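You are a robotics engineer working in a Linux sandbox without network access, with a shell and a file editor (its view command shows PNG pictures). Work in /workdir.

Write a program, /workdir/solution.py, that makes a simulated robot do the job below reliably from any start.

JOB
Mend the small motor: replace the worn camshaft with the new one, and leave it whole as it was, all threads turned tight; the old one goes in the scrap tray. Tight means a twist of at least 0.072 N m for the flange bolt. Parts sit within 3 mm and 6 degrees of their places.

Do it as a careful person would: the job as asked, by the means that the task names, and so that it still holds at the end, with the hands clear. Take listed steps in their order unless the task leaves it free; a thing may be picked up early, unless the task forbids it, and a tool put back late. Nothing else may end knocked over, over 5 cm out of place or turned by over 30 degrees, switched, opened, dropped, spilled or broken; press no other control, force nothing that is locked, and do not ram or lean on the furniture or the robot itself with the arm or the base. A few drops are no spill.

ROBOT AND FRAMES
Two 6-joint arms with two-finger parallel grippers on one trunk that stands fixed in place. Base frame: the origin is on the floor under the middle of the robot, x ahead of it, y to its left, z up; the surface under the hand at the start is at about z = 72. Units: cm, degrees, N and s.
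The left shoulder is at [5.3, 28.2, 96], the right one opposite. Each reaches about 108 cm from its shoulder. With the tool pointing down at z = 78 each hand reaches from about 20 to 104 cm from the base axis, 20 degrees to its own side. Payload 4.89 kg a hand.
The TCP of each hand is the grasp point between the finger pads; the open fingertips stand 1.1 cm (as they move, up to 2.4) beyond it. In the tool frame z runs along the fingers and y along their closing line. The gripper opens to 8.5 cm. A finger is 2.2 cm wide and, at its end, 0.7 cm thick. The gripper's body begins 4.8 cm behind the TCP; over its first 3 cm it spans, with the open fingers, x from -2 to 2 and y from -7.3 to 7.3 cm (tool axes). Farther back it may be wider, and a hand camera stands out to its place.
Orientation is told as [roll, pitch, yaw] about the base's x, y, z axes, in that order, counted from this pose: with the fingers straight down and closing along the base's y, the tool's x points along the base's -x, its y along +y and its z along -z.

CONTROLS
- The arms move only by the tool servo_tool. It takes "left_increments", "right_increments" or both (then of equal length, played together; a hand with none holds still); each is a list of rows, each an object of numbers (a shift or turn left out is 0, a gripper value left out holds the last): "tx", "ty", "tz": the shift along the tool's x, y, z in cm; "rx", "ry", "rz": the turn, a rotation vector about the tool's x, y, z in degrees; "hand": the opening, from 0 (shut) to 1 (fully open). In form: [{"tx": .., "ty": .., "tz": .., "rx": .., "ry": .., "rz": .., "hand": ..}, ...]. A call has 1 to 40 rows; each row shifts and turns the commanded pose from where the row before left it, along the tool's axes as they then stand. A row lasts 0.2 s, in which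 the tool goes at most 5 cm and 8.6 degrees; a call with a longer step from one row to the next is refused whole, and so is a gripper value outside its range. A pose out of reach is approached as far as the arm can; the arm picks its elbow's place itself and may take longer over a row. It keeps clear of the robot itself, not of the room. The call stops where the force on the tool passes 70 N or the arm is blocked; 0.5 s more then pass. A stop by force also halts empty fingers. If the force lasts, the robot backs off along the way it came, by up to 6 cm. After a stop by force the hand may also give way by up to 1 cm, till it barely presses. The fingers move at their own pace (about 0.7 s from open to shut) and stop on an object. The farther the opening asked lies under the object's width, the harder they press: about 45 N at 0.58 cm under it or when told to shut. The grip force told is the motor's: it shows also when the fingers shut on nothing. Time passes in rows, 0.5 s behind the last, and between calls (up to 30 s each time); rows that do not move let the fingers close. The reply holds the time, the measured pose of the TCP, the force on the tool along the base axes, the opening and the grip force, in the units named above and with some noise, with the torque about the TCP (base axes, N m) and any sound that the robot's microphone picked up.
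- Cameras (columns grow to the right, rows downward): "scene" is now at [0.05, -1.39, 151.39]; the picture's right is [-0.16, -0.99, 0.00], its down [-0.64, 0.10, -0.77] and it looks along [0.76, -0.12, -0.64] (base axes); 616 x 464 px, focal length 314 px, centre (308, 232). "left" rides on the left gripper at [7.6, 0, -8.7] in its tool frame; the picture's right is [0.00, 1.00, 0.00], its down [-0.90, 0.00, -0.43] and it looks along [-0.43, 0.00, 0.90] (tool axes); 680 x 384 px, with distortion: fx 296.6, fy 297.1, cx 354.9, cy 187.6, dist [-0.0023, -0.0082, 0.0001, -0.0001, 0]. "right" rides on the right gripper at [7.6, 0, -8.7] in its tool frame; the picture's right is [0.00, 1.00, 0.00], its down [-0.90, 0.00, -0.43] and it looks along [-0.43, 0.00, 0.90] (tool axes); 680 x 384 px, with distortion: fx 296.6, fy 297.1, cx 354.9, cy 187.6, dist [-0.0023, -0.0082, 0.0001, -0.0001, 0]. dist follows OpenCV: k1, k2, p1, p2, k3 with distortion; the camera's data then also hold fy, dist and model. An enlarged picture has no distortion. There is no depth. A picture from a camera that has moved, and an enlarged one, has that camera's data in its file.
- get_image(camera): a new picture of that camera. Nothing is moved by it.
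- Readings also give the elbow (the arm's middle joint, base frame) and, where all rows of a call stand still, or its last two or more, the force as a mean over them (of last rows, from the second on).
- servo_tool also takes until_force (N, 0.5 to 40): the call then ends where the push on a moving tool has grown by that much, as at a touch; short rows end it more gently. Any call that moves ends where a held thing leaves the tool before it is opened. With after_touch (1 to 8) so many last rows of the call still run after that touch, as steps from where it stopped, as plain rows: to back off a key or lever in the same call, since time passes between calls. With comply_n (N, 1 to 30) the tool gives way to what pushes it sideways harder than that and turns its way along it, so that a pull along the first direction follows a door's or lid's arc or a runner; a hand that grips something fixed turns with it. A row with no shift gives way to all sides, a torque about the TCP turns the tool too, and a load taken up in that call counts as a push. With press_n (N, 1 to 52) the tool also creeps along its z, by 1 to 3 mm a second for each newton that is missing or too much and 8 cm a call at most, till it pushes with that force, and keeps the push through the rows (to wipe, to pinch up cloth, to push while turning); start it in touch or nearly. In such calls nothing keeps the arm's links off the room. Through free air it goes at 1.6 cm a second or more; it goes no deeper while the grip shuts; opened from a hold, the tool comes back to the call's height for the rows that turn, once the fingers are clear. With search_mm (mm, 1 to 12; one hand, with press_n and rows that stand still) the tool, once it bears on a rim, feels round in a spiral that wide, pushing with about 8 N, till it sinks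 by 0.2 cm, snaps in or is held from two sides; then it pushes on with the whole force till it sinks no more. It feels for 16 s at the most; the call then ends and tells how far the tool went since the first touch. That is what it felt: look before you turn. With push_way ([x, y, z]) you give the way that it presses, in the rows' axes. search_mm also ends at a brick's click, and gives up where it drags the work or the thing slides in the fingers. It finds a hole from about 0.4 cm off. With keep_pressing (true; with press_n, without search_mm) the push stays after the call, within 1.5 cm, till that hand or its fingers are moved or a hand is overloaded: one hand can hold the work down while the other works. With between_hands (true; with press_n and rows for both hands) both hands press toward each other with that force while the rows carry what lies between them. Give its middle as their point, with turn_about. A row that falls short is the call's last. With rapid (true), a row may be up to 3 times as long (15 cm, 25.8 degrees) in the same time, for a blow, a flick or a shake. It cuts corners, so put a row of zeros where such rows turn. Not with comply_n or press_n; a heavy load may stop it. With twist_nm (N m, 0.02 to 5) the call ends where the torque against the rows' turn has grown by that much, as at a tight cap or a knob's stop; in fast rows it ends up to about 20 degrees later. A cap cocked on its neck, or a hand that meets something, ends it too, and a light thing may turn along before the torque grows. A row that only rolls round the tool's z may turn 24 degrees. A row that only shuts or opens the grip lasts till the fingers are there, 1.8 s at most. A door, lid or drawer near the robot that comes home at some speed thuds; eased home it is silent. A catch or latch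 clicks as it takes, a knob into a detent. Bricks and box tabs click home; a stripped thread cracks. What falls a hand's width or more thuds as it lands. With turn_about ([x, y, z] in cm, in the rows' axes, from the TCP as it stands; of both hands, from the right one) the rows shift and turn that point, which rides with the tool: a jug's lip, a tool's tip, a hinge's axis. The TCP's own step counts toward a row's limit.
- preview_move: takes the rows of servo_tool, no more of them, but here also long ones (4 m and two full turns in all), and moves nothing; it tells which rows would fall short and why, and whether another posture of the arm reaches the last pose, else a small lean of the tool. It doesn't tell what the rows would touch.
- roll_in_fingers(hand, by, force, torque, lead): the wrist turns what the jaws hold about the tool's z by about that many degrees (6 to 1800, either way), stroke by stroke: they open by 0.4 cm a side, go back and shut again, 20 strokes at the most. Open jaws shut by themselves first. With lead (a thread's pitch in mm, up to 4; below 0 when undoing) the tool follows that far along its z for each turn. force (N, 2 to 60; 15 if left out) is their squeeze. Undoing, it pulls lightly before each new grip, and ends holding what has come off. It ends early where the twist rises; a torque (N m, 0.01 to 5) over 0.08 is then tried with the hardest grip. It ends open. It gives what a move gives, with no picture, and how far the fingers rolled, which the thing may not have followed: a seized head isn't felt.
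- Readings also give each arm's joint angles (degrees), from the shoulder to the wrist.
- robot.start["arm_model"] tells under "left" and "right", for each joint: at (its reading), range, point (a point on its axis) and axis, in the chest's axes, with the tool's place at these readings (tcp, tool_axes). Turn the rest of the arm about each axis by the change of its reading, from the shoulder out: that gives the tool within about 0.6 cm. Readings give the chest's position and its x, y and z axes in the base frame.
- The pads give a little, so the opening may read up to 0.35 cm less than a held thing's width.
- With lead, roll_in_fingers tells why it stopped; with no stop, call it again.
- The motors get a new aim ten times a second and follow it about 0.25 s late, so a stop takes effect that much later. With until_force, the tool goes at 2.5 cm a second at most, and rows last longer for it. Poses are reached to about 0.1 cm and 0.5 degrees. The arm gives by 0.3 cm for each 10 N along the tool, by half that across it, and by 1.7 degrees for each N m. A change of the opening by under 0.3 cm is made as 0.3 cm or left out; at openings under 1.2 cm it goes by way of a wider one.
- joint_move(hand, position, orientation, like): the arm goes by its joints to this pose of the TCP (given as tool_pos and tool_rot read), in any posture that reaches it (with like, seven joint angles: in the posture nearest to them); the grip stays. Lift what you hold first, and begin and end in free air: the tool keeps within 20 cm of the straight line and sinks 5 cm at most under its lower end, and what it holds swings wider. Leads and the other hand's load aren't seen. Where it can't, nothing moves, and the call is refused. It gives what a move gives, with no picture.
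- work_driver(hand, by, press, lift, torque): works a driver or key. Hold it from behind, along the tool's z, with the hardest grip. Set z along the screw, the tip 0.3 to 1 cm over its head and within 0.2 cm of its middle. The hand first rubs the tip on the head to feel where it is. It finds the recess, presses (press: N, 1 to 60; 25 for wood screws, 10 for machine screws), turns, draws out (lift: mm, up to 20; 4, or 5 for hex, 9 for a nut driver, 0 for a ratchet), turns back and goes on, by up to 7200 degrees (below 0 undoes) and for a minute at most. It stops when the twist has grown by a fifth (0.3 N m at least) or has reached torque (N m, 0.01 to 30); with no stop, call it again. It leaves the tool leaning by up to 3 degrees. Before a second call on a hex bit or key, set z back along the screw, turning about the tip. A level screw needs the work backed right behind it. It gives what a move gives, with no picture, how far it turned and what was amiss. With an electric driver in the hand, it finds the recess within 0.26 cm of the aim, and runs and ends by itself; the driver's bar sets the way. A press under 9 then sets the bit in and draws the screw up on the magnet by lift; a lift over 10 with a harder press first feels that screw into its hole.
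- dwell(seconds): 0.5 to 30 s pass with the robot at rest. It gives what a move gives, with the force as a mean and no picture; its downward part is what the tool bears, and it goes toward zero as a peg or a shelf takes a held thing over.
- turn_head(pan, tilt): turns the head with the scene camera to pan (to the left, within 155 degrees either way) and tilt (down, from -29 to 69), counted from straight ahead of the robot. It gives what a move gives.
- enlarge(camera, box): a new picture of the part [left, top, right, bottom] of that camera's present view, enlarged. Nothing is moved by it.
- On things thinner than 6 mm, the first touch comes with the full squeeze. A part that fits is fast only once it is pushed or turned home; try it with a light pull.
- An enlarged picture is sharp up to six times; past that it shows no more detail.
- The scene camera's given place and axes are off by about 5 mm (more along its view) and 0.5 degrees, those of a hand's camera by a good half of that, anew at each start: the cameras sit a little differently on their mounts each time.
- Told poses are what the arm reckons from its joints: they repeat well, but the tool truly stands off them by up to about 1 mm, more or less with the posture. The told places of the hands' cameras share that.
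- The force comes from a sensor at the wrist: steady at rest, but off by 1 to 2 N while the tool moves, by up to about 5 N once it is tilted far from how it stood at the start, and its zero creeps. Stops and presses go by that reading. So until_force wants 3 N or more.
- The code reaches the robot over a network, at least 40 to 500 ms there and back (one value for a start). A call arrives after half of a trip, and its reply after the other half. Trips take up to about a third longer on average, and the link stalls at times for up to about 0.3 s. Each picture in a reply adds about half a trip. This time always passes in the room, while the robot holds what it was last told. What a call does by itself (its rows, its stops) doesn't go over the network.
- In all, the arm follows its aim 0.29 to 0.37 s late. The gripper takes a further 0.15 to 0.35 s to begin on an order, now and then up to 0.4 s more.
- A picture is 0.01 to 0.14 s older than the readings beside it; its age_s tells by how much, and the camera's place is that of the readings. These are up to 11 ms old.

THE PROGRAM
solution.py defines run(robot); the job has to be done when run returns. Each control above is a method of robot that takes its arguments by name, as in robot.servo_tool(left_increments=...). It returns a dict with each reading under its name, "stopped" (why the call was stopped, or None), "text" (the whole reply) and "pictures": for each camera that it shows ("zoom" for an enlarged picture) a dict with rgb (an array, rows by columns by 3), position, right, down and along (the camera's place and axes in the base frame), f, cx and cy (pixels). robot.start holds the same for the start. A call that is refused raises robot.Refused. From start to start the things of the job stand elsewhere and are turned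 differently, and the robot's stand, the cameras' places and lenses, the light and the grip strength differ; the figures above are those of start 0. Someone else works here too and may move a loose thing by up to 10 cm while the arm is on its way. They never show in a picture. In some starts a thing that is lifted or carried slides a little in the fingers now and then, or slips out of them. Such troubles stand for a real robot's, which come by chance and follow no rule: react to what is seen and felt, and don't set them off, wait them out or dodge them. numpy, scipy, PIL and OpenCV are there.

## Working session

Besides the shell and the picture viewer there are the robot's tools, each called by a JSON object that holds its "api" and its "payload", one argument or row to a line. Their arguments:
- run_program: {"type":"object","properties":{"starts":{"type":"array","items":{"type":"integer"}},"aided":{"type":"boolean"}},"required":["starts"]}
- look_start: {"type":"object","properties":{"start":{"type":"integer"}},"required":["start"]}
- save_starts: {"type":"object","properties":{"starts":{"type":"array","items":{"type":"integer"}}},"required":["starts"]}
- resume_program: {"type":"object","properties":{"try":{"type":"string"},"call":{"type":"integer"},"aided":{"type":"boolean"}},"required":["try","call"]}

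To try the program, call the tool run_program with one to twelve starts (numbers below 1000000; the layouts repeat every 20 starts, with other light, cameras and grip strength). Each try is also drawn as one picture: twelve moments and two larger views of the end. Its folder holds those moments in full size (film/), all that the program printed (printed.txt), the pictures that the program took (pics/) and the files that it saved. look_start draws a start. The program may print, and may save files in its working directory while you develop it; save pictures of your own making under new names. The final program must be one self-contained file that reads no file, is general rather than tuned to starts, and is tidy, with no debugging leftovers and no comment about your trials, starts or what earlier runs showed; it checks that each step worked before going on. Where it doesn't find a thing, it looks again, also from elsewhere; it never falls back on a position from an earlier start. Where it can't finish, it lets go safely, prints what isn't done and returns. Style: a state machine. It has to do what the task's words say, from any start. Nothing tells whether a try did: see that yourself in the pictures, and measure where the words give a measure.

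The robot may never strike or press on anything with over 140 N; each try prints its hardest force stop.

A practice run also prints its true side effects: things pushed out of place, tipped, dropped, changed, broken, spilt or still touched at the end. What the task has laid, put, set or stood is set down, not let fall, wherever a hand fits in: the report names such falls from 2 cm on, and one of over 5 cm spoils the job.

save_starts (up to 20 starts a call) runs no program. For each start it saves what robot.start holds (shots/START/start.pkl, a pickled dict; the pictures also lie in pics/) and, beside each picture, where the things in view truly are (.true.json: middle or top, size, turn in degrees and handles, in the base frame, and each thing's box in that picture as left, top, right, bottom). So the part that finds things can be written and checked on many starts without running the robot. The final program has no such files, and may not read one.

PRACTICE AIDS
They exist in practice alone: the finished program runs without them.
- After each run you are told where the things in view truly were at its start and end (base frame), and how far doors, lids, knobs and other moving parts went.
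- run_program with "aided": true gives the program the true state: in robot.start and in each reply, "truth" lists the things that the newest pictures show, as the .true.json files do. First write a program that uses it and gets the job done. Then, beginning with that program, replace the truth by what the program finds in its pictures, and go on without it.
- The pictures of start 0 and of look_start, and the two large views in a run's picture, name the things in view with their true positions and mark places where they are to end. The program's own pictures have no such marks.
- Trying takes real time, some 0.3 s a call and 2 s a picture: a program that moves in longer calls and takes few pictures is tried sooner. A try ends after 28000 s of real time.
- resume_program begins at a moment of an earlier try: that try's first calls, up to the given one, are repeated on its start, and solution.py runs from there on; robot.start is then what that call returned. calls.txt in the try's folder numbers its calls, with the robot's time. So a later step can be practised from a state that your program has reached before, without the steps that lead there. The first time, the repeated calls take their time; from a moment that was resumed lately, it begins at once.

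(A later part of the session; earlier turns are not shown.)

```bash
cd /workdir && cat src/e_job.py
```

```text
# ------------------------------------------------------------------ the job

BENCH_HEIGHT = 72
BENCH = -MOTOR_HEIGHT - BOARD_HEIGHT    # in the motor's frame, like the spots to park parts on
PARKING_SPOTS = {COVER: [(1.7, 22.5, -MOTOR_HEIGHT), (-20, 20, BENCH)],
                 STRAY: [(0, 20, -MOTOR_HEIGHT), (-20, 20, BENCH)],
                 COLLAR: [(-19, -19, BENCH), (-25, -22, BENCH)],
                 WORN: [(-18, -33, BENCH), (-26, -34, BENCH)],
                 NEW: [(-21, -5, BENCH), (-24, 3, BENCH)]}
ATTEMPTS = 8


class State(Enum):
    """The steps in their order; each is done by the method of Repair that bears its name."""
    SURVEY = 'find the motor, the new camshaft and the scrap tray'
    CALIBRATE = 'measure the motor with the hand cameras'
    UNDO_BOLT = 'undo the bolts'
    REMOVE_COVER = 'take off the cover'
    REMOVE_COLLAR = 'take off the thrust collar'
    SCRAP_WORN = 'lay the worn camshaft in the scrap tray'
    FIT_NEW = 'fit the new camshaft'
    FIT_COLLAR = 'put the thrust collar back'
    FIT_COVER = 'put the cover back'
    TIGHTEN_BOLT = 'tighten the bolts'
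    WITHDRAW = 'take the hands clear'


class Repair:
    """The state machine, with what is known of the workplace."""

    def __init__(self, robot):
        self.rig = Rig(robot)
        self.troubles = (Trouble, robot.Refused)
        self.left, self.right = Hand(self.rig, 'left'), Hand(self.rig, 'right')
        self.motor = posed([0, 0, BENCH_HEIGHT - BENCH])
        self.tray = None
        self.parking = {}
        self.places = defaultdict(list)     # where each part may be, the likeliest first
        self.falls = {}                     # where a part has left the fingers
        self.tried = []                     # the grips tried since one last held
        self.bolts = []                     # still to be undone, or to be tightened

    def run(self):
        state, failures = State.SURVEY, Counter()
        while state:
            try:
                state = getattr(self, state.name.lower())()
            except self.troubles as trouble:
                print(f'Trying to {state.value}: {trouble}.')
                failures[state] += 1
                self.attempt(self.free_hands)
                if failures[state] >= ATTEMPTS or isinstance(trouble, Lost):
                    return self.give_up(state)
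                if state is State.REMOVE_COVER and isinstance(trouble, Stuck):
                    state, self.bolts = State.UNDO_BOLT, list(BOLT_HEADS)
        print('The motor is mended.')

    def attempt(self, action, *arguments):
        try:
            action(*arguments)
        except self.troubles as trouble:
            print(f'Making safe: {trouble}.')

    def give_up(self, state):
        self.attempt(self.withdraw)
        steps = [step.value for step in State]
        print(f'Not done: {"; ".join(steps[steps.index(state.value):-1]) or state.value}.')

    # ---- states

    def survey(self):
        self.withdraw()
        for x, y in ((75, 0), (75, 35), (75, -35), (45, 0), (100, 0)):
            guess = posed([x, y, BENCH_HEIGHT - BENCH])
            view = self.rig.gaze(guess, 25)
            guess, _ = search([view], COVER_MODEL, guess, 22, 0.3, spread(179, 4))
            view = self.rig.gaze(guess, 12)
            self.motor, score = search([view], COVER_MODEL, guess, 2, 0.15, spread(5, 1))
            if score > 0.44:
                break
        else:
            raise Trouble('the motor is not to be seen')
        board = levelled(self.motor, self.board)
        view = self.rig.gaze(board, 33)
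        rim = raised(board, TRAY_HEIGHT)
        self.tray = search([view], TRAY_MODEL, rim, 40, 0.6, spread(89, 4))[0]
        self.places[NEW] = [search([view], YELLOW_GEAR, raised(board, NEW.foot), 35, 0.3)[0]]
        for part, spots in PARKING_SPOTS.items():
            spots = [compose(self.motor, posed(spot, 0, (-part.repose, 0))) for spot in spots]
            crowding = [max(clutter(view, spot, 0.7 * part.radius), 0.1) for spot in spots]
            self.parking[part] = raised(spots[np.argmin(crowding)], part.foot)
        return State.CALIBRATE

    def calibrate(self):
        for hand in (self.right, self.left):
            views, fingers = [], []
            for swing, offset in ((0, (0, 0, 14)), (110, (2, 2, 9.5)), (-110, (2, -3, 9.5))):
                point = self.motor[:3] + offset
                self.travel(hand, point, hand.heading(point) + swing)
                views.append(hand.look(self.motor, 20))
                fingers.append([(moved(outline, hand.axes, hand.read('tool_pos')), cue)
                                for outline, cue in finger_model(hand.read('finger_gap'))])
            mount, motor, score = calibrate_mount(views, fingers, self.motor)
            if score < 0.5:
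                raise Trouble(f'the {hand.side} camera does not show the motor clearly')
            self.places[NEW][0][:2] += (motor - self.motor)[:2]
            hand.mount, self.motor = mount, motor
        self.bolts = list(BOLT_HEADS)
        return State.UNDO_BOLT

    def undo_bolt(self):
        head, rise = self.next_bolt()
        spanner = Spanner(self.left, head)
        spanner.run(360 * max(THREAD_LENGTH - rise, 0) / THREAD_PITCH + 180)
        for _ in range(5):
            if spanner.is_free():
                break
            spanner.stroke(300)
        else:
            raise Trouble('a bolt does not come free')
        spanner.let_go()
        self.bolts.pop(0)
        return State.UNDO_BOLT if self.bolts else State.REMOVE_COVER

    def remove_cover(self):
        self.expect(COVER, self.motor, likeliest=False)
        self.take(self.left, COVER, self.find(self.left, COVER))
        self.park(self.left)
        return State.REMOVE_COLLAR

    def remove_collar(self):
        self.motor = self.measure(self.right, CASE, self.motor)
        self.expect(COLLAR, raised(self.cam_seat, COLLAR_SEAT), likeliest=False)
        self.take(self.right, COLLAR, self.find(self.right, COLLAR))
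        self.park(self.right)
        return State.SCRAP_WORN

    def scrap_worn(self):
        hand = self.right
        self.look_into_tray()
        self.expect(WORN, self.cam_seat, likeliest=False)
        self.take(hand, WORN, self.find(hand, WORN))

        # The camshaft is tipped away from the motor till it lies on its gear and foot.
        aside = toward(self.tray[3] + 90)
        aside *= np.sign(aside @ (self.tray - self.motor)[:3])
        pitch = -np.degrees(np.arcsin(attitude(hand.grasp)[2, 0]))
        lying = posed(self.tray[:3] + 2.8 * aside + 1.7 * UP, bearing(aside) + 180 * (pitch > 5),
                      (55 - abs(pitch)) * np.cross(UP, aside))
        self.expect(WORN, compose(lying, inverse(hand.grasp)))
        self.lift(hand, lying)
        hand.move(hand.pose_at([self.tray[0] - 6, self.tray[1], hand.pose[2]], 0), pace=2)
        hand.move(raised(lying, 11), pace=2)
        hand.move(raised(lying, 2.5), pace=2)
        self.lower(hand, 4)
        self.release(hand)
        hand.move(backed(hand.pose, 4), gap=3.5, pace=1.5)
        hand.move(raised(hand.pose, 8))
        if self.look_into_tray() < 0.04:
            raise Trouble('the worn camshaft is not in the tray')
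        return State.FIT_NEW

    def fit_new(self):
        hand = self.right
        self.motor = self.measure(hand, CASE, self.motor)
        seat = self.cam_seat
        mark = levelled(self.motor, seat[2])
        for swing in (0, 25, -25):
            self.travel(hand, levelled(seat, self.clearance + 2), seat[3] + swing)
            dot, score = search([hand.look(mark, 4)], CRANK_DOT, mark, 2, 0.03)
            if score > 0.7:
                break
        else:
            raise Trouble('the red dot on the crank gear is not to be seen')
        self.install(hand, NEW, posed(seat, bearing(dot - seat)))
        return State.FIT_COLLAR

    def fit_collar(self):
        seat = raised(self.cam_seat, COLLAR_SEAT)
        seat[:2] = self.measure(self.right, NEW, self.cam_seat)[:2]
        self.install(self.right, COLLAR, seat)
        return State.FIT_COVER

    def fit_cover(self):
        if COVER not in self.falls and apart(self.places[COVER][0], self.motor) > CASE.radius:
            self.motor = self.measure(self.left, CASE, self.motor)
        self.motor = self.install(self.left, COVER, self.motor)
        self.bolts = list(BOLT_HEADS)
        return State.TIGHTEN_BOLT

    def tighten_bolt(self):
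        head, rise = self.next_bolt()
        spanner = Spanner(self.left, head)
        free_run = np.clip(rise - 0.05, 0, THREAD_LENGTH - 0.04)
        spanner.run(-360 * free_run / THREAD_PITCH, twist_nm=0.14)
        for _ in range(5):
            if spanner.stroke(-300, pace=4, twist_nm=0.08) and spanner.is_tight():
                break
        else:
            raise Trouble('a bolt does not get tight')
        spanner.let_go()
        if self.next_bolt()[1] > 0.2:
            raise Trouble('a bolt has jammed short of its seat')
        print(f'A bolt is tight at {spanner.twist:.2f} N m.')
        self.bolts.pop(0)
        return State.TIGHTEN_BOLT if self.bolts else State.WITHDRAW

    def withdraw(self):
        for hand in (self.left, self.right):
            self.send_home(hand)

    # ---- where things are

    @property
    def board(self):
        return self.motor[2] - MOTOR_HEIGHT

    @property
    def clearance(self):
        """The height at which empty fingers pass over the motor."""
        return self.motor[2] + CRANK_TOP + 1

    @property
    def cam_seat(self):
        point = at(self.motor, CAM_SEAT)
        return posed(point, bearing(self.motor[:3] - point))

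    def spares(self, part):
        """The new camshaft's place, as long as it stands by while another part is wanted."""
        place = self.places[NEW][0]
        return [place] if part is not NEW and apart(place, self.motor) > CASE.radius else []

    def obstacles(self, part):
        """Points on the sides of what may stand in the way of a hand that goes for a part."""
        tops = [placed(MOTOR_SKYLINE, self.motor), placed(TRAY_MODEL[0][0], self.tray)]
        tops += [placed(CAM_SKYLINE, spare) for spare in self.spares(part)]
        tops += [placed(COVER_SKYLINE, self.motor)] if part is STRAY else []
        return np.vstack([np.vstack(tops)[:, :3] - drop * UP for drop in range(16)])

    def expect(self, part, place, likeliest=True):
        others = [known for known in self.places[part] if apart(known, place) > 1]
        self.places[part] = [place] + others if likeliest else others + [place]

    def look_into_tray(self):
        """Find the tray anew.  Returns how full it is."""
        for swing, span in ((0, 12), (120, 25), (-120, 25)):
            view = self.overlook(self.right, self.tray, swing)
            tray, score = search([view], TRAY_MODEL, self.tray, span, 0.3, spread(89, 3))
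            if score > 0.7:
                self.tray = tray
                return tray_filling(view, tray)
        raise Trouble('the scrap tray is not to be seen')

    def overlook(self, hand, place, swing=0):
        """A wide picture from high over a place."""
        yaw = hand.heading(place) + swing
        self.travel(hand, levelled(place, self.clearance + 7)[:3] - 3 * toward(yaw), yaw)
        return hand.look(place, 30)

    def two_views(self, hand, part, guess, z, swing=0):
        """Two pictures of the top of a part's likely place, with the fingertips at level z."""
        yaw = hand.heading(guess) + wrap(guess[3] - hand.heading(guess), 180)
        if slant(guess) > 20:
            yaw = bearing(-attitude(guess)[:, 2])
        gap, views = max(part.opening, 0.7 * part.radius), []
        for side in (-50, 50):
            self.travel(hand, levelled(guess, z), yaw + swing + side, gap)
            views.append(hand.look(guess, part.radius))
        return views

    def inspect(self, hand, part, guess):
        """The place of a part near the guess; None if it does not show, from two sides in turn."""
        obstacles = self.obstacles(part)
        for swing in (0, 35):
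            for _ in range(3):
                z = guess[2] + part.hover
                if np.any((apart(obstacles.T, guess) < 10) & (obstacles[:, 2] > z - 1)):
                    z = max(z, self.clearance)
                place, alike = locate(self.two_views(hand, part, guess, z, swing), part, guess)
                if alike < 1:
                    break
                if apart(place, guess) < 1.2 and slant(place - guess) < 3:
                    return place
                guess = place
        return None

    def measure(self, hand, part, guess):
        place = self.inspect(hand, part, guess)
        if place is None:
            raise Trouble(f'the {part.name} is not to be seen where it should be')
        return place

    def is_decoy(self, part, place):
        """Whether what looks like a part at a place would be another of its kind."""
        return (any(apart(place, spare) < 3 for spare in self.spares(part))
                or part is NEW and apart(place, self.tray) < 8
                or part is STRAY and place[2] > self.motor[2] and slant(place) < 45)

    def in_range(self, hand, place):
        """Whether a hand may search there; tall things stand behind and beside the board."""
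        x, y, _ = at(inverse(self.motor), place)
        return x < 25 and -45 < y < 39 and hand.reaches(place)

    def candidates(self, hand, part, views, centre, span):
        """The places round a centre where the views show most of a part's likeness."""
        floor = self.board - BOARD_HEIGHT / 2
        centre = posed(levelled(centre, floor + part.foot), self.motor[3])
        for place, _ in matches(views, guess=centre, span=span, **part.sketch):
            if self.in_range(hand, place) and not self.is_decoy(part, place):
                yield place

    def sightings(self, hand, part):
        """Whatever proves to be a part, seen from safely high up, outward from its last place."""
        last = levelled(self.falls.get(part, self.places[part][0]), self.board)
        shifts = sorted(product(spread(18, 18), repeat=2), key=np.linalg.norm)
        centres = [last + posed([x, y, 0]) for x, y in shifts]
        centres = [centre for centre in centres if self.in_range(hand, centre)]
        checked = []
        for centre, swing in product(centres, (0, 120, -120)):
            overview = self.overlook(hand, centre, swing)
            for spot in islice(self.candidates(hand, part, [overview], centre, 14), 3):
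                if all(apart(spot, other) > 1.5 or slant(spot - other) > 30 for other in checked):
                    checked.append(spot)
                    views = self.two_views(hand, part, spot, self.clearance + 5)
                    guess = next(self.candidates(hand, part, views, spot, part.radius), spot)
                    place, alike = locate(views, part, guess)
                    if alike > 0.8:
                        yield place

    def find(self, hand, part):
        known = [place for place in self.places[part]
                 if apart(place, self.falls.get(part, place)) < 8]
        for guess in chain(known, self.sightings(hand, part)):
            place = self.inspect(hand, part, guess)
            if place is not None and not self.is_decoy(part, place):
                self.falls.pop(part, None)
                self.expect(part, place)
                return place
        raise Lost(f'the {part.name} is not to be found')

    def next_bolt(self):
        """The head of the bolt whose turn it is, and how far it stands over its seat."""
        seat = posed(at(self.motor, self.bolts[0]))
        head = self.inspect(self.left, BOLT, seat)
        if head is None:
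            self.restore_bolt(self.measure(self.left, HOLE, levelled(seat, self.motor[2])))
            head = self.measure(self.left, BOLT, seat)
        return head, head[2] - seat[2]

    # ---- moving and handling

    def send_home(self, hand):
        if np.linalg.norm((hand.pose - hand.rest)[:3]) > 2:
            hand.rise(self.clearance + 2)
            hand.move(hand.rest)

    def travel(self, hand, point, yaw, gap=FULL_GAP):
        """Take an empty hand to a point, over the motor and with the other hand out of the way."""
        self.send_home(self.right if hand is self.left else self.left)
        if np.linalg.norm(hand.pose[:3] - point[:3]) < 2:
            hand.move(hand.pose_at(point, yaw), gap)
            return
        hand.rise(self.clearance)
        hand.move(hand.pose_at(levelled(point, max(point[2], self.clearance)), yaw), gap)
        if point[2] < self.clearance:
            hand.approach(hand.pose_at(point, yaw))

    def strain(self, hand, pose, obstacles):
        """How awkward a pose is, by its slant, the turn of the wrist, the reach and the room."""
        way, twist = (pose, backed(pose, 3.5)), abs(wrap(pose[3] - hand.heading(pose)))
        return (slant(pose) ** 2 / 30 + (twist / 80) ** 4 + 20 * max(0, twist - WRIST_LIMIT)
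                + 100 * max(0, *(hand.stretch(step) - ARM_SPAN for step in way))
                + 150 * max(0, *(0.8 - room(step, obstacles) for step in way)))

    def best_grip(self, hand, part, place):
        """The hand's pose to take a part: as square and easy as may be, and unlike those tried."""
        def cost(grasp):
            pose = compose(place, grasp)
            repeats = sum(np.cos(np.radians(pose[3] - other[3])) ** 4
                          for other in self.tried if slant(pose - other) < 25)
            return (self.strain(hand, pose, obstacles) + slant(grasp) ** 2 / 60
                    + 25 * (not part.is_square(grasp)) + 120 * repeats)

        obstacles = self.obstacles(part)
        return compose(place, min(part.grasps(place), key=cost))

    def easiest(self, hand, places):
        """That one of some places, alike but for their yaw, which suits the loaded hand best."""
        obstacles = self.obstacles(hand.load)
        obstacles = obstacles[apart(obstacles.T, places[0]) > 3.5]
        strains = [self.strain(hand, compose(place, hand.grasp), obstacles) for place in places]
        return places[np.argmin(strains)]

    def take(self, hand, part, place):
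        """Grip a part and ease it off its rest."""
        pose = self.best_grip(hand, part, place)
        ready = backed(pose, part.depth + part.top + 1)
        hand.move(levelled(ready, hand.pose[2]), gap=part.opening)
        self.tried.append(pose)
        hand.approach(ready)
        hand.settle(ready)
        if max(slant(pose), slant(place)) < 25:     # else the camera does not show it well
            if likeness([hand.look(place, part.radius)], part.seen_as(place), place, 0.25) < 0.7:
                self.tried.clear()
                raise Trouble(f'the {part.name} is no longer where it was')
        hand.approach(backed(pose, 0.5), pace=0.4, touch=5)
        if hand.move(pose, pace=0.08, touch=3):
            hand.move(levelled(pose, hand.pose[2] + 0.02))
        hand.grip(0)
        if not hand.holds(part):
            raise Trouble(f'the fingers have missed the {part.name}')
        self.tried.clear()
        pose[2:] = hand.pose[2:]
        hand.load, hand.grasp = part, compose(inverse(place), pose)
        if hand.move(compose(raised(backed(place, 1), 2), hand.grasp), pace=0.25, touch=15):
            hand.move(pose, pace=0.25, touch=15)
            self.release(hand)
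            raise Stuck(f'the {part.name} does not come up')

    def take_squarely(self, hand, part, place):
        """Take a part so that it can be fitted; one that lies awkwardly is first put aside."""
        for _ in range(3):
            self.take(hand, part, place)
            if part.is_square(hand.grasp) and slant(place) <= part.repose + part.askew:
                return
            self.park(hand)
            place = self.find(hand, part)
        raise Trouble(f'the {part.name} cannot be taken squarely')

    def lift(self, hand, goal):
        """Raise the held part as high as its way to a goal needs."""
        part = hand.load
        z = self.motor[2] + part.carry
        if apart(np.linspace(hand.pose, goal).T, self.motor).min() < 4.3:   # over the crank
            z = max(z, self.clearance + part.foot)
        hand.move(levelled(hand.pose, max(hand.pose[2], z - part.depth)), pace=1.5)

    def carry(self, hand, place, height):
        """Bring the held part to a height over a place.  Returns the pose that puts it there."""
        pose = compose(place, hand.grasp)
        self.expect(hand.load, place)
        self.lift(hand, pose)
        hand.move(levelled(pose, max(hand.pose[2], pose[2] + height)), pace=2)
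        hand.move(raised(pose, height), pace=2)
        return pose

    def release(self, hand):
        part, hand.load = hand.load, None
        hand.grip(part.opening)

    def park(self, hand):
        """Put the held part on its parking spot, turned as suits the hand."""
        part, spot = hand.load, self.parking[hand.load]
        spot = self.easiest(hand, [posed(spot, spot[3] + yaw - part.turns[0], spot[4:])
                                   for yaw in part.turns])
        self.carry(hand, spot, 2)
        self.lower(hand, 4)
        self.release(hand)
        self.places[part] = [spot]
        hand.move(raised(hand.pose, part.depth + part.top + 2), pace=1.5)

    def lower(self, hand, most):
        """Let the held part down till something bears it."""
        if not hand.move(raised(hand.pose, -most), pace=0.15, touch=3.5):
            raise Trouble(f'nothing bears the {hand.load.name}')

    def held_place(self, hand):
        """Where the held part is seen; it may have slid down between the fingers."""
        guess = compose(hand.pose, inverse(hand.grasp))
        if slant(hand.pose) > 20:       # the camera does not show its height then
            return guess
        model, grain, _ = hand.load.seen_as(guess).passes[-1]
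        view = hand.look(guess, hand.load.radius)
        return search([view], model, guess, 0.09, grain, spread(2, 1), spread(1, 0.08) - 0.6)[0]

    def feel_in(self, hand, seat):
        """Lower the held part into its seat, feeling round where it sticks, and let it go."""
        part = hand.load
        pose = self.carry(hand, seat, part.lead)
        hand.settle(raised(pose, part.lead))
        down = (-UP @ hand.axes).tolist()
        for _ in range(4):
            hand.move(raised(pose, -0.8), pace=0.2, touch=part.push)
            if self.held_place(hand)[2] < seat[2] + 0.35:
                break
            hand.play(STILL, press_n=part.push + 3, search_mm=3, push_way=down)
            hand.play(WIGGLE, press_n=part.push, push_way=down)
            pose[:2] = hand.pose[:2]
        else:
            raise Trouble(f'the {part.name} does not go into its seat')
        self.release(hand)
        hand.move(levelled(hand.pose, self.clearance), pace=1.5)

    def install(self, hand, part, seat):
        """Put a part in its seat.  Returns the place where it is then seen."""
        place = self.find(hand, part)
        try:
            self.take_squarely(hand, part, place)
            self.feel_in(hand, seat)
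        except Stuck:
            if not part.is_home(place, seat):
                raise
        place = self.measure(hand, part, seat)
        self.places[part] = [place]
        if not part.is_home(place, seat):
            raise Trouble(f'the {part.name} is not home in its seat')
        return place

    def restore_bolt(self, hole):
        """Fetch a bolt that has left the cover and stand it in its hole."""
        hand = self.left
        halfway = posed(hole + (self.parking[COVER] - self.motor) / 2)
        self.expect(STRAY, halfway, likeliest=False)
        self.take_squarely(hand, STRAY, self.find(hand, STRAY))
        seats = [posed(raised(hole, 2.4), yaw) for yaw in STRAY.turns]
        self.feel_in(hand, self.easiest(hand, seats))
        del self.places[STRAY]

    def free_hands(self):
        """After a trouble: set down what is still held, note where a lost part fell, and open."""
        self.rig.call('dwell', seconds=1.5)
        for hand in (self.left, self.right):
            if hand.load and hand.holds(hand.load):
                self.attempt(self.park, hand)
            if hand.load and hand.holds(hand.load):
                self.attempt(self.lower, hand, hand.pose[2] - BENCH_HEIGHT)
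            if hand.load:
                self.falls[hand.load] = posed(hand.pose)
                self.release(hand)
            elif hand.read('grasp_force') > 5:
                hand.grip(min(float(hand.read('finger_gap')) + 1, FULL_GAP))


def run(robot):
    Repair(robot).run()
```

```bash
cd /workdir && cat src/a_head.py src/c_parts.py
```

```text
"""Swap the worn camshaft of the small motor for the new one.

The left hand undoes the four bolts, which stay standing in the cover, and lifts the cover aside.
The right hand takes off the thrust collar, lays the worn camshaft in the scrap tray, fits the new
one dot to dot and puts the collar back.  The left hand closes the cover and tightens the bolts.

Lengths are in cm and angles in degrees.  A pose is [x, y, z, yaw, lean about x, lean about y] in
the base frame.  That of a hand is taken at its fingertips; that of a part is called its place.
"""
from collections import Counter, defaultdict
from dataclasses import dataclass, replace
from enum import Enum
from itertools import chain, islice, product

import cv2
import numpy as np
from scipy.spatial.transform import Rotation

UP = np.array([0.0, 0.0, 1.0])


def turn(vector):
    """Rotation matrix of a rotation vector."""
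    return Rotation.from_rotvec(vector, degrees=True).as_matrix()


def unit(vector):
    return vector / np.maximum(np.linalg.norm(vector, axis=-1, keepdims=True), 1e-9)


def wrap(angle, period=360.0):
    return (angle + period / 2) % period - period / 2


def bearing(vector):
    return np.degrees(np.arctan2(vector[1], vector[0]))


def toward(angle):
    """Level unit vector with the given bearing."""
    return turn(angle * UP)[:, 0]


def apart(a, b):
    """Level distance of two points."""
    return np.hypot(a[0] - b[0], a[1] - b[1])


def posed(point, yaw=0.0, lean=(0.0, 0.0)):
    return np.r_[point[:3], yaw, lean[:2]].astype(float)


def attitude(pose):
    """The rotation matrix of a pose."""
    return turn([*pose[4:], 0]) @ turn(pose[3] * UP)


def slant(pose):
    return np.hypot(*pose[4:])


def framed(point, rotation):
    """The pose at a point with the given rotation matrix."""
    lean = unit(np.cross(UP, rotation[:, 2])) * np.degrees(np.arccos(min(rotation[2, 2], 1)))
    return posed(point, bearing(turn(-lean) @ rotation[:, 0]), lean)


def at(pose, point):
    """A point given in the frame of a pose, in the base frame."""
    return pose[:3] + attitude(pose) @ point[:3]


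def compose(pose, local):
    """A pose given in the frame of another, in the base frame."""
    return framed(at(pose, local), attitude(pose) @ attitude(local))


def inverse(pose):
    return framed(-pose[:3] @ attitude(pose), attitude(pose).T)


def backed(pose, length):
    """A pose moved up its own axis."""
    return np.r_[at(pose, length * UP), pose[3:]]


def raised(pose, height):
    return levelled(pose, pose[2] + height)


def levelled(pose, z):
    return np.r_[pose[:2], z, pose[3:]]


def spread(limit, step):
    """Evenly spaced values from -limit to limit."""
    return step * np.arange(-int(limit / step), int(limit / step) + 1)


def leans(limit, step):
    """Evenly spaced leans in all directions, up to limit."""
    ticks = spread(limit, step)
    return [(x, y) for x in ticks for y in ticks if np.hypot(x, y) <= limit]


# ------------------------------------------------------------------ the parts
# The motor's frame, which the cover shares, lies on the crank's axis in the cover's top face.
# A camshaft's lies in the top face of its gear, with x toward the red dot; the others' on top.

BOLT_HEADS = [(7.68, -4.23, 1.0), (-7.55, 6.66, 1.0), (-3.78, -10.11, 1.0), (5.77, 8.09, 1.0)]
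WALL_OUTSIDE = [(7.15, 6.44), (5.61, 7.56), (-5.65, 7.55), (-7.0, 6.37), (-7.0, -5.94),
                (-3.55, -9.55), (2.25, -9.8), (7.14, -4.03)]
WALL_INSIDE = [(6.49, 6.05), (5.2, 6.94), (-4.95, 6.95), (-6.44, 5.44), (-6.42, -5.69),
               (-3.28, -8.98), (1.99, -9.2), (6.53, -3.79)]
CYLINDER = [(0.5, -9.8), (3.7, -15.5), (5.2, -16.2), (10.0, -12.3), (10.9, -9.8), (7.1, -4.5)]
DOWELS = [(7.8, 1.8), (-7.5, -6.2)]
FILLER_CAP = (-3.82, 4.22, 0.99)
CAM_SEAT = (-1.21, -4.82, -3.17)
COLLAR_SEAT = 0.89      # over the gear's face
CRANK_TOP = 4.4
MOTOR_HEIGHT = 14.1     # of the cover's face over the board
BOARD_HEIGHT = 1.5
TRAY_HEIGHT = 3.2       # of its rim over the board
THREAD_LENGTH = 0.75
THREAD_PITCH = 0.125
FINGER_WIDTH = 2.2

COVER_MODEL = [
    (np.vstack([polygon(WALL_OUTSIDE, 0, 0.6), ring((*CAM_SEAT[:2], 0.61), 1.25, 12),
                fanned(polygon([(3, -0.14), (6, -0.14), (6, 0.14), (3, 0.14)], 0.15, 0.9),
                       (3.9, 50.1, 96.2, 186.4, -50.8))]), ANY),
    (np.vstack([ring((0, 0, 1.44), 1.77, 40), ring(FILLER_CAP, 1.14, 28)]), DARK)]
CASE_MODEL = [
    (np.vstack([ring((x, y, -2.8), 0.94, 12) for x, y, _ in BOLT_HEADS]
               + [ring((0, 0, CRANK_TOP), 0.8, 12)]), ANY),
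    (np.vstack([polygon(WALL_OUTSIDE, -2.8, 0.6), polygon(WALL_INSIDE, -2.8, 0.6)]), DARK)]
BOLT_MODEL = [
    (np.vstack([polygon([0.68 * toward(angle)[:2] for angle in range(0, 360, 60)], 0, 0.1),
                ring((0, 0, -0.79), 0.85, 24)]), ANY)]
HOLE_MODEL = [(ring((0, 0, 0), 0.44, 24), DARK), (ring((0, 0, 0), 0.94, 24), ANY)]
WHOLE_BOLT = [
    (np.vstack([tube(-4.9, -1, 0.39, 0.22), tube(-0.8, 0, 0.65, 0.08)]), YELLOW),
    (np.vstack([ring((0, 0, 0), 0.63, 12), ring((0, 0, -0.87), 0.78, 20, girth=0.08),
                ring((0, 0, -4.93), 0.35, 8)]), ANY)]
COLLAR_MODEL = [(np.vstack([ring((0, 0, 0), 1.19), ring((0, 0, 0), 0.75)]), ANY)]
COPPER_RING = [(ring((0, 0, -0.2), 1.22), YELLOW), (ring((0, 0, -0.2), 0.66, 20), -YELLOW)]
TRAY_MODEL = [(polygon([(8.4, -7.3), (8.4, 7.3), (-8.4, 7.3), (-8.4, -7.3)], 0, 0.8), RED)]
CRANK_DOT = [(ring((0, 0, -0.08), 0.22), RED)]
BOARD_EDGE = path([(-9.3, -39, -MOTOR_HEIGHT), (-9.3, 33, -MOTOR_HEIGHT)], 0.8)
MOTOR_SKYLINE = np.vstack([BOARD_EDGE, polygon(CYLINDER, -3, 0.8),
                           ring((*CAM_SEAT[:2], -4), 3.4),
                           *(ring((*dowel, -2.5), 1, 8) for dowel in DOWELS),
                           *(outline for outline, _ in CASE_MODEL)])
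COVER_SKYLINE = np.vstack([*(ring((x, y, 2), 0.7, 6) for x, y, _ in [*BOLT_HEADS, FILLER_CAP]),
                           *(outline for outline, _ in COVER_MODEL)])

SHAFT_END = ring((0, 0, 3.15), 0.65, 24)
SHAFT_SIDES = tube(0.3, 3.1, 0.7, 0.14)
GEAR_RIM = ring((0, 0, -0.5), 2.75, 48, girth=0.6)
TOOTH = np.vstack([path([(3.05, -0.16, 0), (3.38, -0.05, 0)], 1),
                   path([(3.38, 0.05, 0), (3.05, 0.16, 0)], 1)])
CAM_DOT = [(ring((2.09, 0, -0.1), 0.39), RED)]
CAM_BODY = [(np.vstack([SHAFT_END, SHAFT_SIDES, GEAR_RIM]), ANY)]
CAM_MODEL = CAM_DOT + [
    (np.vstack([fanned(TOOTH, (np.arange(44) + 0.5) * 360 / 44), ring((0, 0, -0.02), 2.72, 40),
                ring((0, 0, 3.28), 0.54, 24), ring((0, 0, 3.07), 0.7, 24), SHAFT_SIDES]), ANY)]
CAM_COLOURS = [(SHAFT_SIDES, -YELLOW), (GEAR_RIM, YELLOW)]
STEEL_IN_GEAR = [(np.vstack([SHAFT_END, SHAFT_SIDES])[::2], -YELLOW), (GEAR_RIM, ANY)]
CAM_SKYLINE = np.vstack([SHAFT_END, ring((0, 0, 0), 3.4)])
YELLOW_GEAR = [(SHAFT_END, ANY), (GEAR_RIM, YELLOW)]


@dataclass(frozen=True, eq=False)
class Part:
    name: str
    radius: float           # what a picture of it has to show
    hover: float            # height of the fingertips over it for a close look
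    least: float            # score from which it counts as seen; its likeness is 1 then
    passes: list            # (model, grain, yaws) from coarse to fine
    sketch: dict = None     # how to search for it when it has gone astray
    askew: float = 0.0      # lean off its repose from which it has toppled; 0 if it cannot
    width: float = 0.0      # between the fingers
    opening: float = 8.5    # of the fingers round it
    depth: float = 0.0      # of the fingertips under its origin, in the grip
    turns: tuple = tuple(range(0, 360, 30))     # yaws of the hand on it; the first is the best
    pitches: tuple = (0,)   # leans of the hand on it, about the line in which the fingers close
    cant: float = 90.0      # how far that line may be off level
    top: float = 0.0        # its height over its origin
    foot: float = 0.0       # its origin's height over a parking spot
    repose: float = 0.0     # its slant there
    carry: float = 0.0      # its height over the motor's origin on the way
    lead: float = 0.0       # height over its seat from which it is felt in
    push: float = 0.0       # N, to seat it
    play: float = 180.0     # how far it may be turned in its seat

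    def seen_as(self, place):
        """The part whose looks it has at a place."""
        return self

    def grasps(self, place):
        """The poses, in its own frame, in which a hand can take it from a place."""
        for yaw, pitch in product(self.turns, self.pitches):
            rotation = turn(yaw * UP) @ turn([0, pitch, 0])
            if abs(attitude(place)[2] @ rotation[:, 1]) <= np.radians(self.cant):
                yield framed(self.fingertips(rotation, np.sign(pitch)), rotation)

    def fingertips(self, rotation, side):
        """Where they are in a grasp that is pitched to one side."""
        bite = min(FINGER_WIDTH / 2, self.top + self.depth - 0.15)
        contact = [side * (FINGER_WIDTH / 2 - bite), 0, bite]       # on the pads
        return (bite * np.abs(rotation[2]).sum() - self.depth) * UP - rotation @ contact

    def is_square(self, grasp):
        return slant(grasp) < 3 and abs(wrap(grasp[3] - self.turns[0], 180)) < 5

    def is_home(self, place, seat):
        return (apart(place, seat) < 0.2 and -0.4 < place[2] - seat[2] < 0.25 and not slant(place)
                and abs(wrap(place[3] - seat[3])) <= self.play)


class Camshaft(Part):
    """A camshaft.  When it has toppled, its teeth and its dot do not show well."""

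    def seen_as(self, place):
        return self if slant(place) < 15 else TOPPLED


class FlangeBolt(Part):
    """A bolt out of its hole.  It is held by its flange, with a corner of the slanted pads."""

    def seen_as(self, place):
        return self if slant(place) > 45 else BOLT

    def fingertips(self, rotation, side):
        return -self.depth * UP - rotation @ [side * (0.5 - FINGER_WIDTH / 2), 0, 0.5]

    def is_square(self, grasp):
        return slant(grasp) < 50


CASE = Part('open case', radius=12, hover=8.5, least=0.5,
            passes=[(CASE_MODEL, 0.1, spread(4.5, 1.5))])
BOLT = Part('bolt', radius=2.5, hover=3.5, least=0.42,
            passes=[(BOLT_MODEL, 0.07, spread(30, 10)), (BOLT_MODEL, 0.03, spread(9, 3))],
            width=1.2, opening=2.1, depth=0.6)
HOLE = Part('bolt or its hole', radius=2.5, hover=4.5, least=0.55,
            passes=[(HOLE_MODEL, 0.07, [0]), (HOLE_MODEL, 0.03, [0])])
STRAY = FlangeBolt('stray bolt', radius=7, hover=9, least=0.47,
                   passes=[(WHOLE_BOLT, 0.12, [0]), (WHOLE_BOLT, 0.045, [0])],
                   sketch=dict(model=WHOLE_BOLT, grain=0.15, lifts=(-0.7, 0.7, 3.2, 4.7),
                               tilts=[(0, 0)] + [83 * toward(way)[:2] for way in range(0, 360, 8)]),
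                   askew=12, width=1.65, opening=2.9, depth=0.87,
                   turns=tuple(range(0, 360, 4)), pitches=(0, -45, -83, 83), cant=2.1,
                   top=0.5, foot=0.95, repose=83, carry=11.5, lead=3.3, push=3.5)
COVER = Part('cover', radius=12, hover=9.5, least=0.42,
             passes=[(COVER_MODEL, 0.2, spread(9, 3)), (COVER_MODEL, 0.08, spread(2, 1))],
             sketch=dict(model=COVER_MODEL, grain=0.4, yaws=spread(42, 6), lifts=range(0, 15, 2),
                         tilts=leans(45, 15)),
             askew=5, width=4.8, opening=5.7, depth=-0.1, turns=(12,),
             top=2.4, foot=2.8, carry=9.8, lead=8.8, push=14, play=1.5)
COLLAR = Part('collar', radius=3.5, hover=5, least=0.45,
              passes=[(COLLAR_MODEL, 0.05, [0]), (COLLAR_MODEL, 0.03, [0])],
              sketch=dict(model=COPPER_RING, grain=0.12, lifts=(-0.7, 0.7, 5.4, 11.7)),
              width=2.4, opening=3.6, depth=0.7, pitches=(0, -15, 15, -30, 30),
              foot=0.6, carry=1.9, lead=4.2, push=5)
WORN = Camshaft('worn camshaft', radius=6, hover=7.5, least=0.31,
                passes=[(CAM_BODY, 0.18, [0]), (CAM_BODY + CAM_DOT, 0.12, spread(179, 5)),
                        (CAM_MODEL, 0.035, spread(13.5, 1.5))],
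                sketch=dict(model=STEEL_IN_GEAR, grain=0.2, lifts=range(-4, 9),
                            tilts=leans(66, 13)),
                askew=5, width=1.4, opening=2.6, depth=-0.8, pitches=(0, -20, 20, 40, 60),
                top=3.3, foot=6.33, carry=6.5, lead=5, push=6, play=3)
NEW = replace(WORN, name='new camshaft')
TOPPLED = replace(WORN, least=0.45,
                  passes=[(CAM_BODY + CAM_COLOURS, grain, [0]) for grain in (0.18, 0.09)])


def likeness(views, part, place, span=0.0):
    model, grain, _ = part.passes[-1]
    return search(views, model, place, span, grain)[1] / part.least


def refine(views, part, place, sway):
    """A rough place of a part made exact, and the likeness; sway is how far the lean may be off."""
    def layout(x):
        return [(view, placed(outline, x), cue) for view in views for outline, cue in model]

    span = 2.0
    for model, grain, yaws in part.passes:
        lifts, tilts = spread(min(span, 1.2), 4 * grain), leans(1.5 * span * sway, 10)
        place, _ = search(views, model, place, span, grain, yaws, lifts, tilts)
        place = fit(layout, place, [0.5, 0.5, 0.5, 10 * (len(yaws) > 1), sway, sway],
                    grain * np.array([3, 2.2, 1.7, 1.3]))
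        span = 3.5 * grain
    return place, likeness(views, part, place)


def locate(views, part, guess):
    """The place of a part that lies within about 2 cm of the guess, and the likeness."""
    part = part.seen_as(guess)
    if part.askew:
        guess, alike = refine(views, part, guess, 5)
        if abs(slant(guess) - part.repose) > part.askew:
            return guess, alike
    return refine(views, part, posed(guess, guess[3], part.repose * unit(guess[4:])), 0)


def finger_model(gap):
    """The pale strips on the sides of the fully open fingers, in the tool's frame."""
    strips, ends = [], []
    for side in (1, -1):
        inner, outer = side * (gap / 2 + 0.184), side * (gap / 2 + 0.712)
        corners = [(inner, 0.746), (inner, -2.67), (outer, -2.67), (outer, -0.75)]
        strips.append(path([(1.095, y, z) for y, z in corners[::side]], 0.1))
        ends.append(path([(1.095, inner, 0.746), (1.095, outer, 0.746)], 0.07))
    return [(np.vstack(strips), -DARK), (np.vstack(ends), ANY)]


def calibrate_mount(views, fingers, motor):
    """A hand camera's mount, the motor's place and its score, from views of cover and fingers.

    fingers holds the finger model for each view, in the base frame.
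    """
    middle = posed(fingers[0][0][0].mean(0))
    model = [(moved(outline, np.eye(3), -middle[:3]), cue) for outline, cue in fingers[0]]
    seen, _ = search([views[0].remount(np.zeros(6))], model, middle, 1.2, 0.04,
                     lifts=spread(1.4, 0.15))
    mount = np.r_[views[0].told_axes @ (middle - seen)[:3], 0, 0, 0]
    views = [view.remount(mount) for view in views]
    motor, _ = search(views, COVER_MODEL, motor, 4, 0.15, spread(4.5, 1.5), spread(3, 0.5))

    def layout(x):
        cover = [(placed(outline, posed(x, x[3])), cue) for outline, cue in COVER_MODEL]
        return [(view.remount(x[4:]), *piece)
                for view, hand in zip(views, fingers) for piece in cover + hand]

    x = fit(layout, np.r_[motor[:4], mount], [1, 1, 1, 3] + [0.3] * 6, (0.3, 0.2, 0.15, 0.1, 0.1))
    motor, mount = posed(x, x[3]), x[4:]
    return (mount, *search([view.remount(mount) for view in views], COVER_MODEL, motor, 0, 0.08))


def clutter(view, place, radius):
    """The share of a level square that shows strong edges."""
    image, seen = view.plan(place, int(radius / 0.3), 0.3)
    edges = np.linalg.norm(np.gradient(image, axis=(0, 1)), axis=(0, 3)) > 0.15
    return np.mean(edges | ~seen)


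def tray_filling(view, tray):
    """The share of the tray's inside that is not red."""
    redness = view.plan(tray, 30, 0.2)[0] @ RED[0]
    return np.mean(redness < 0.6 * np.median(redness))
```

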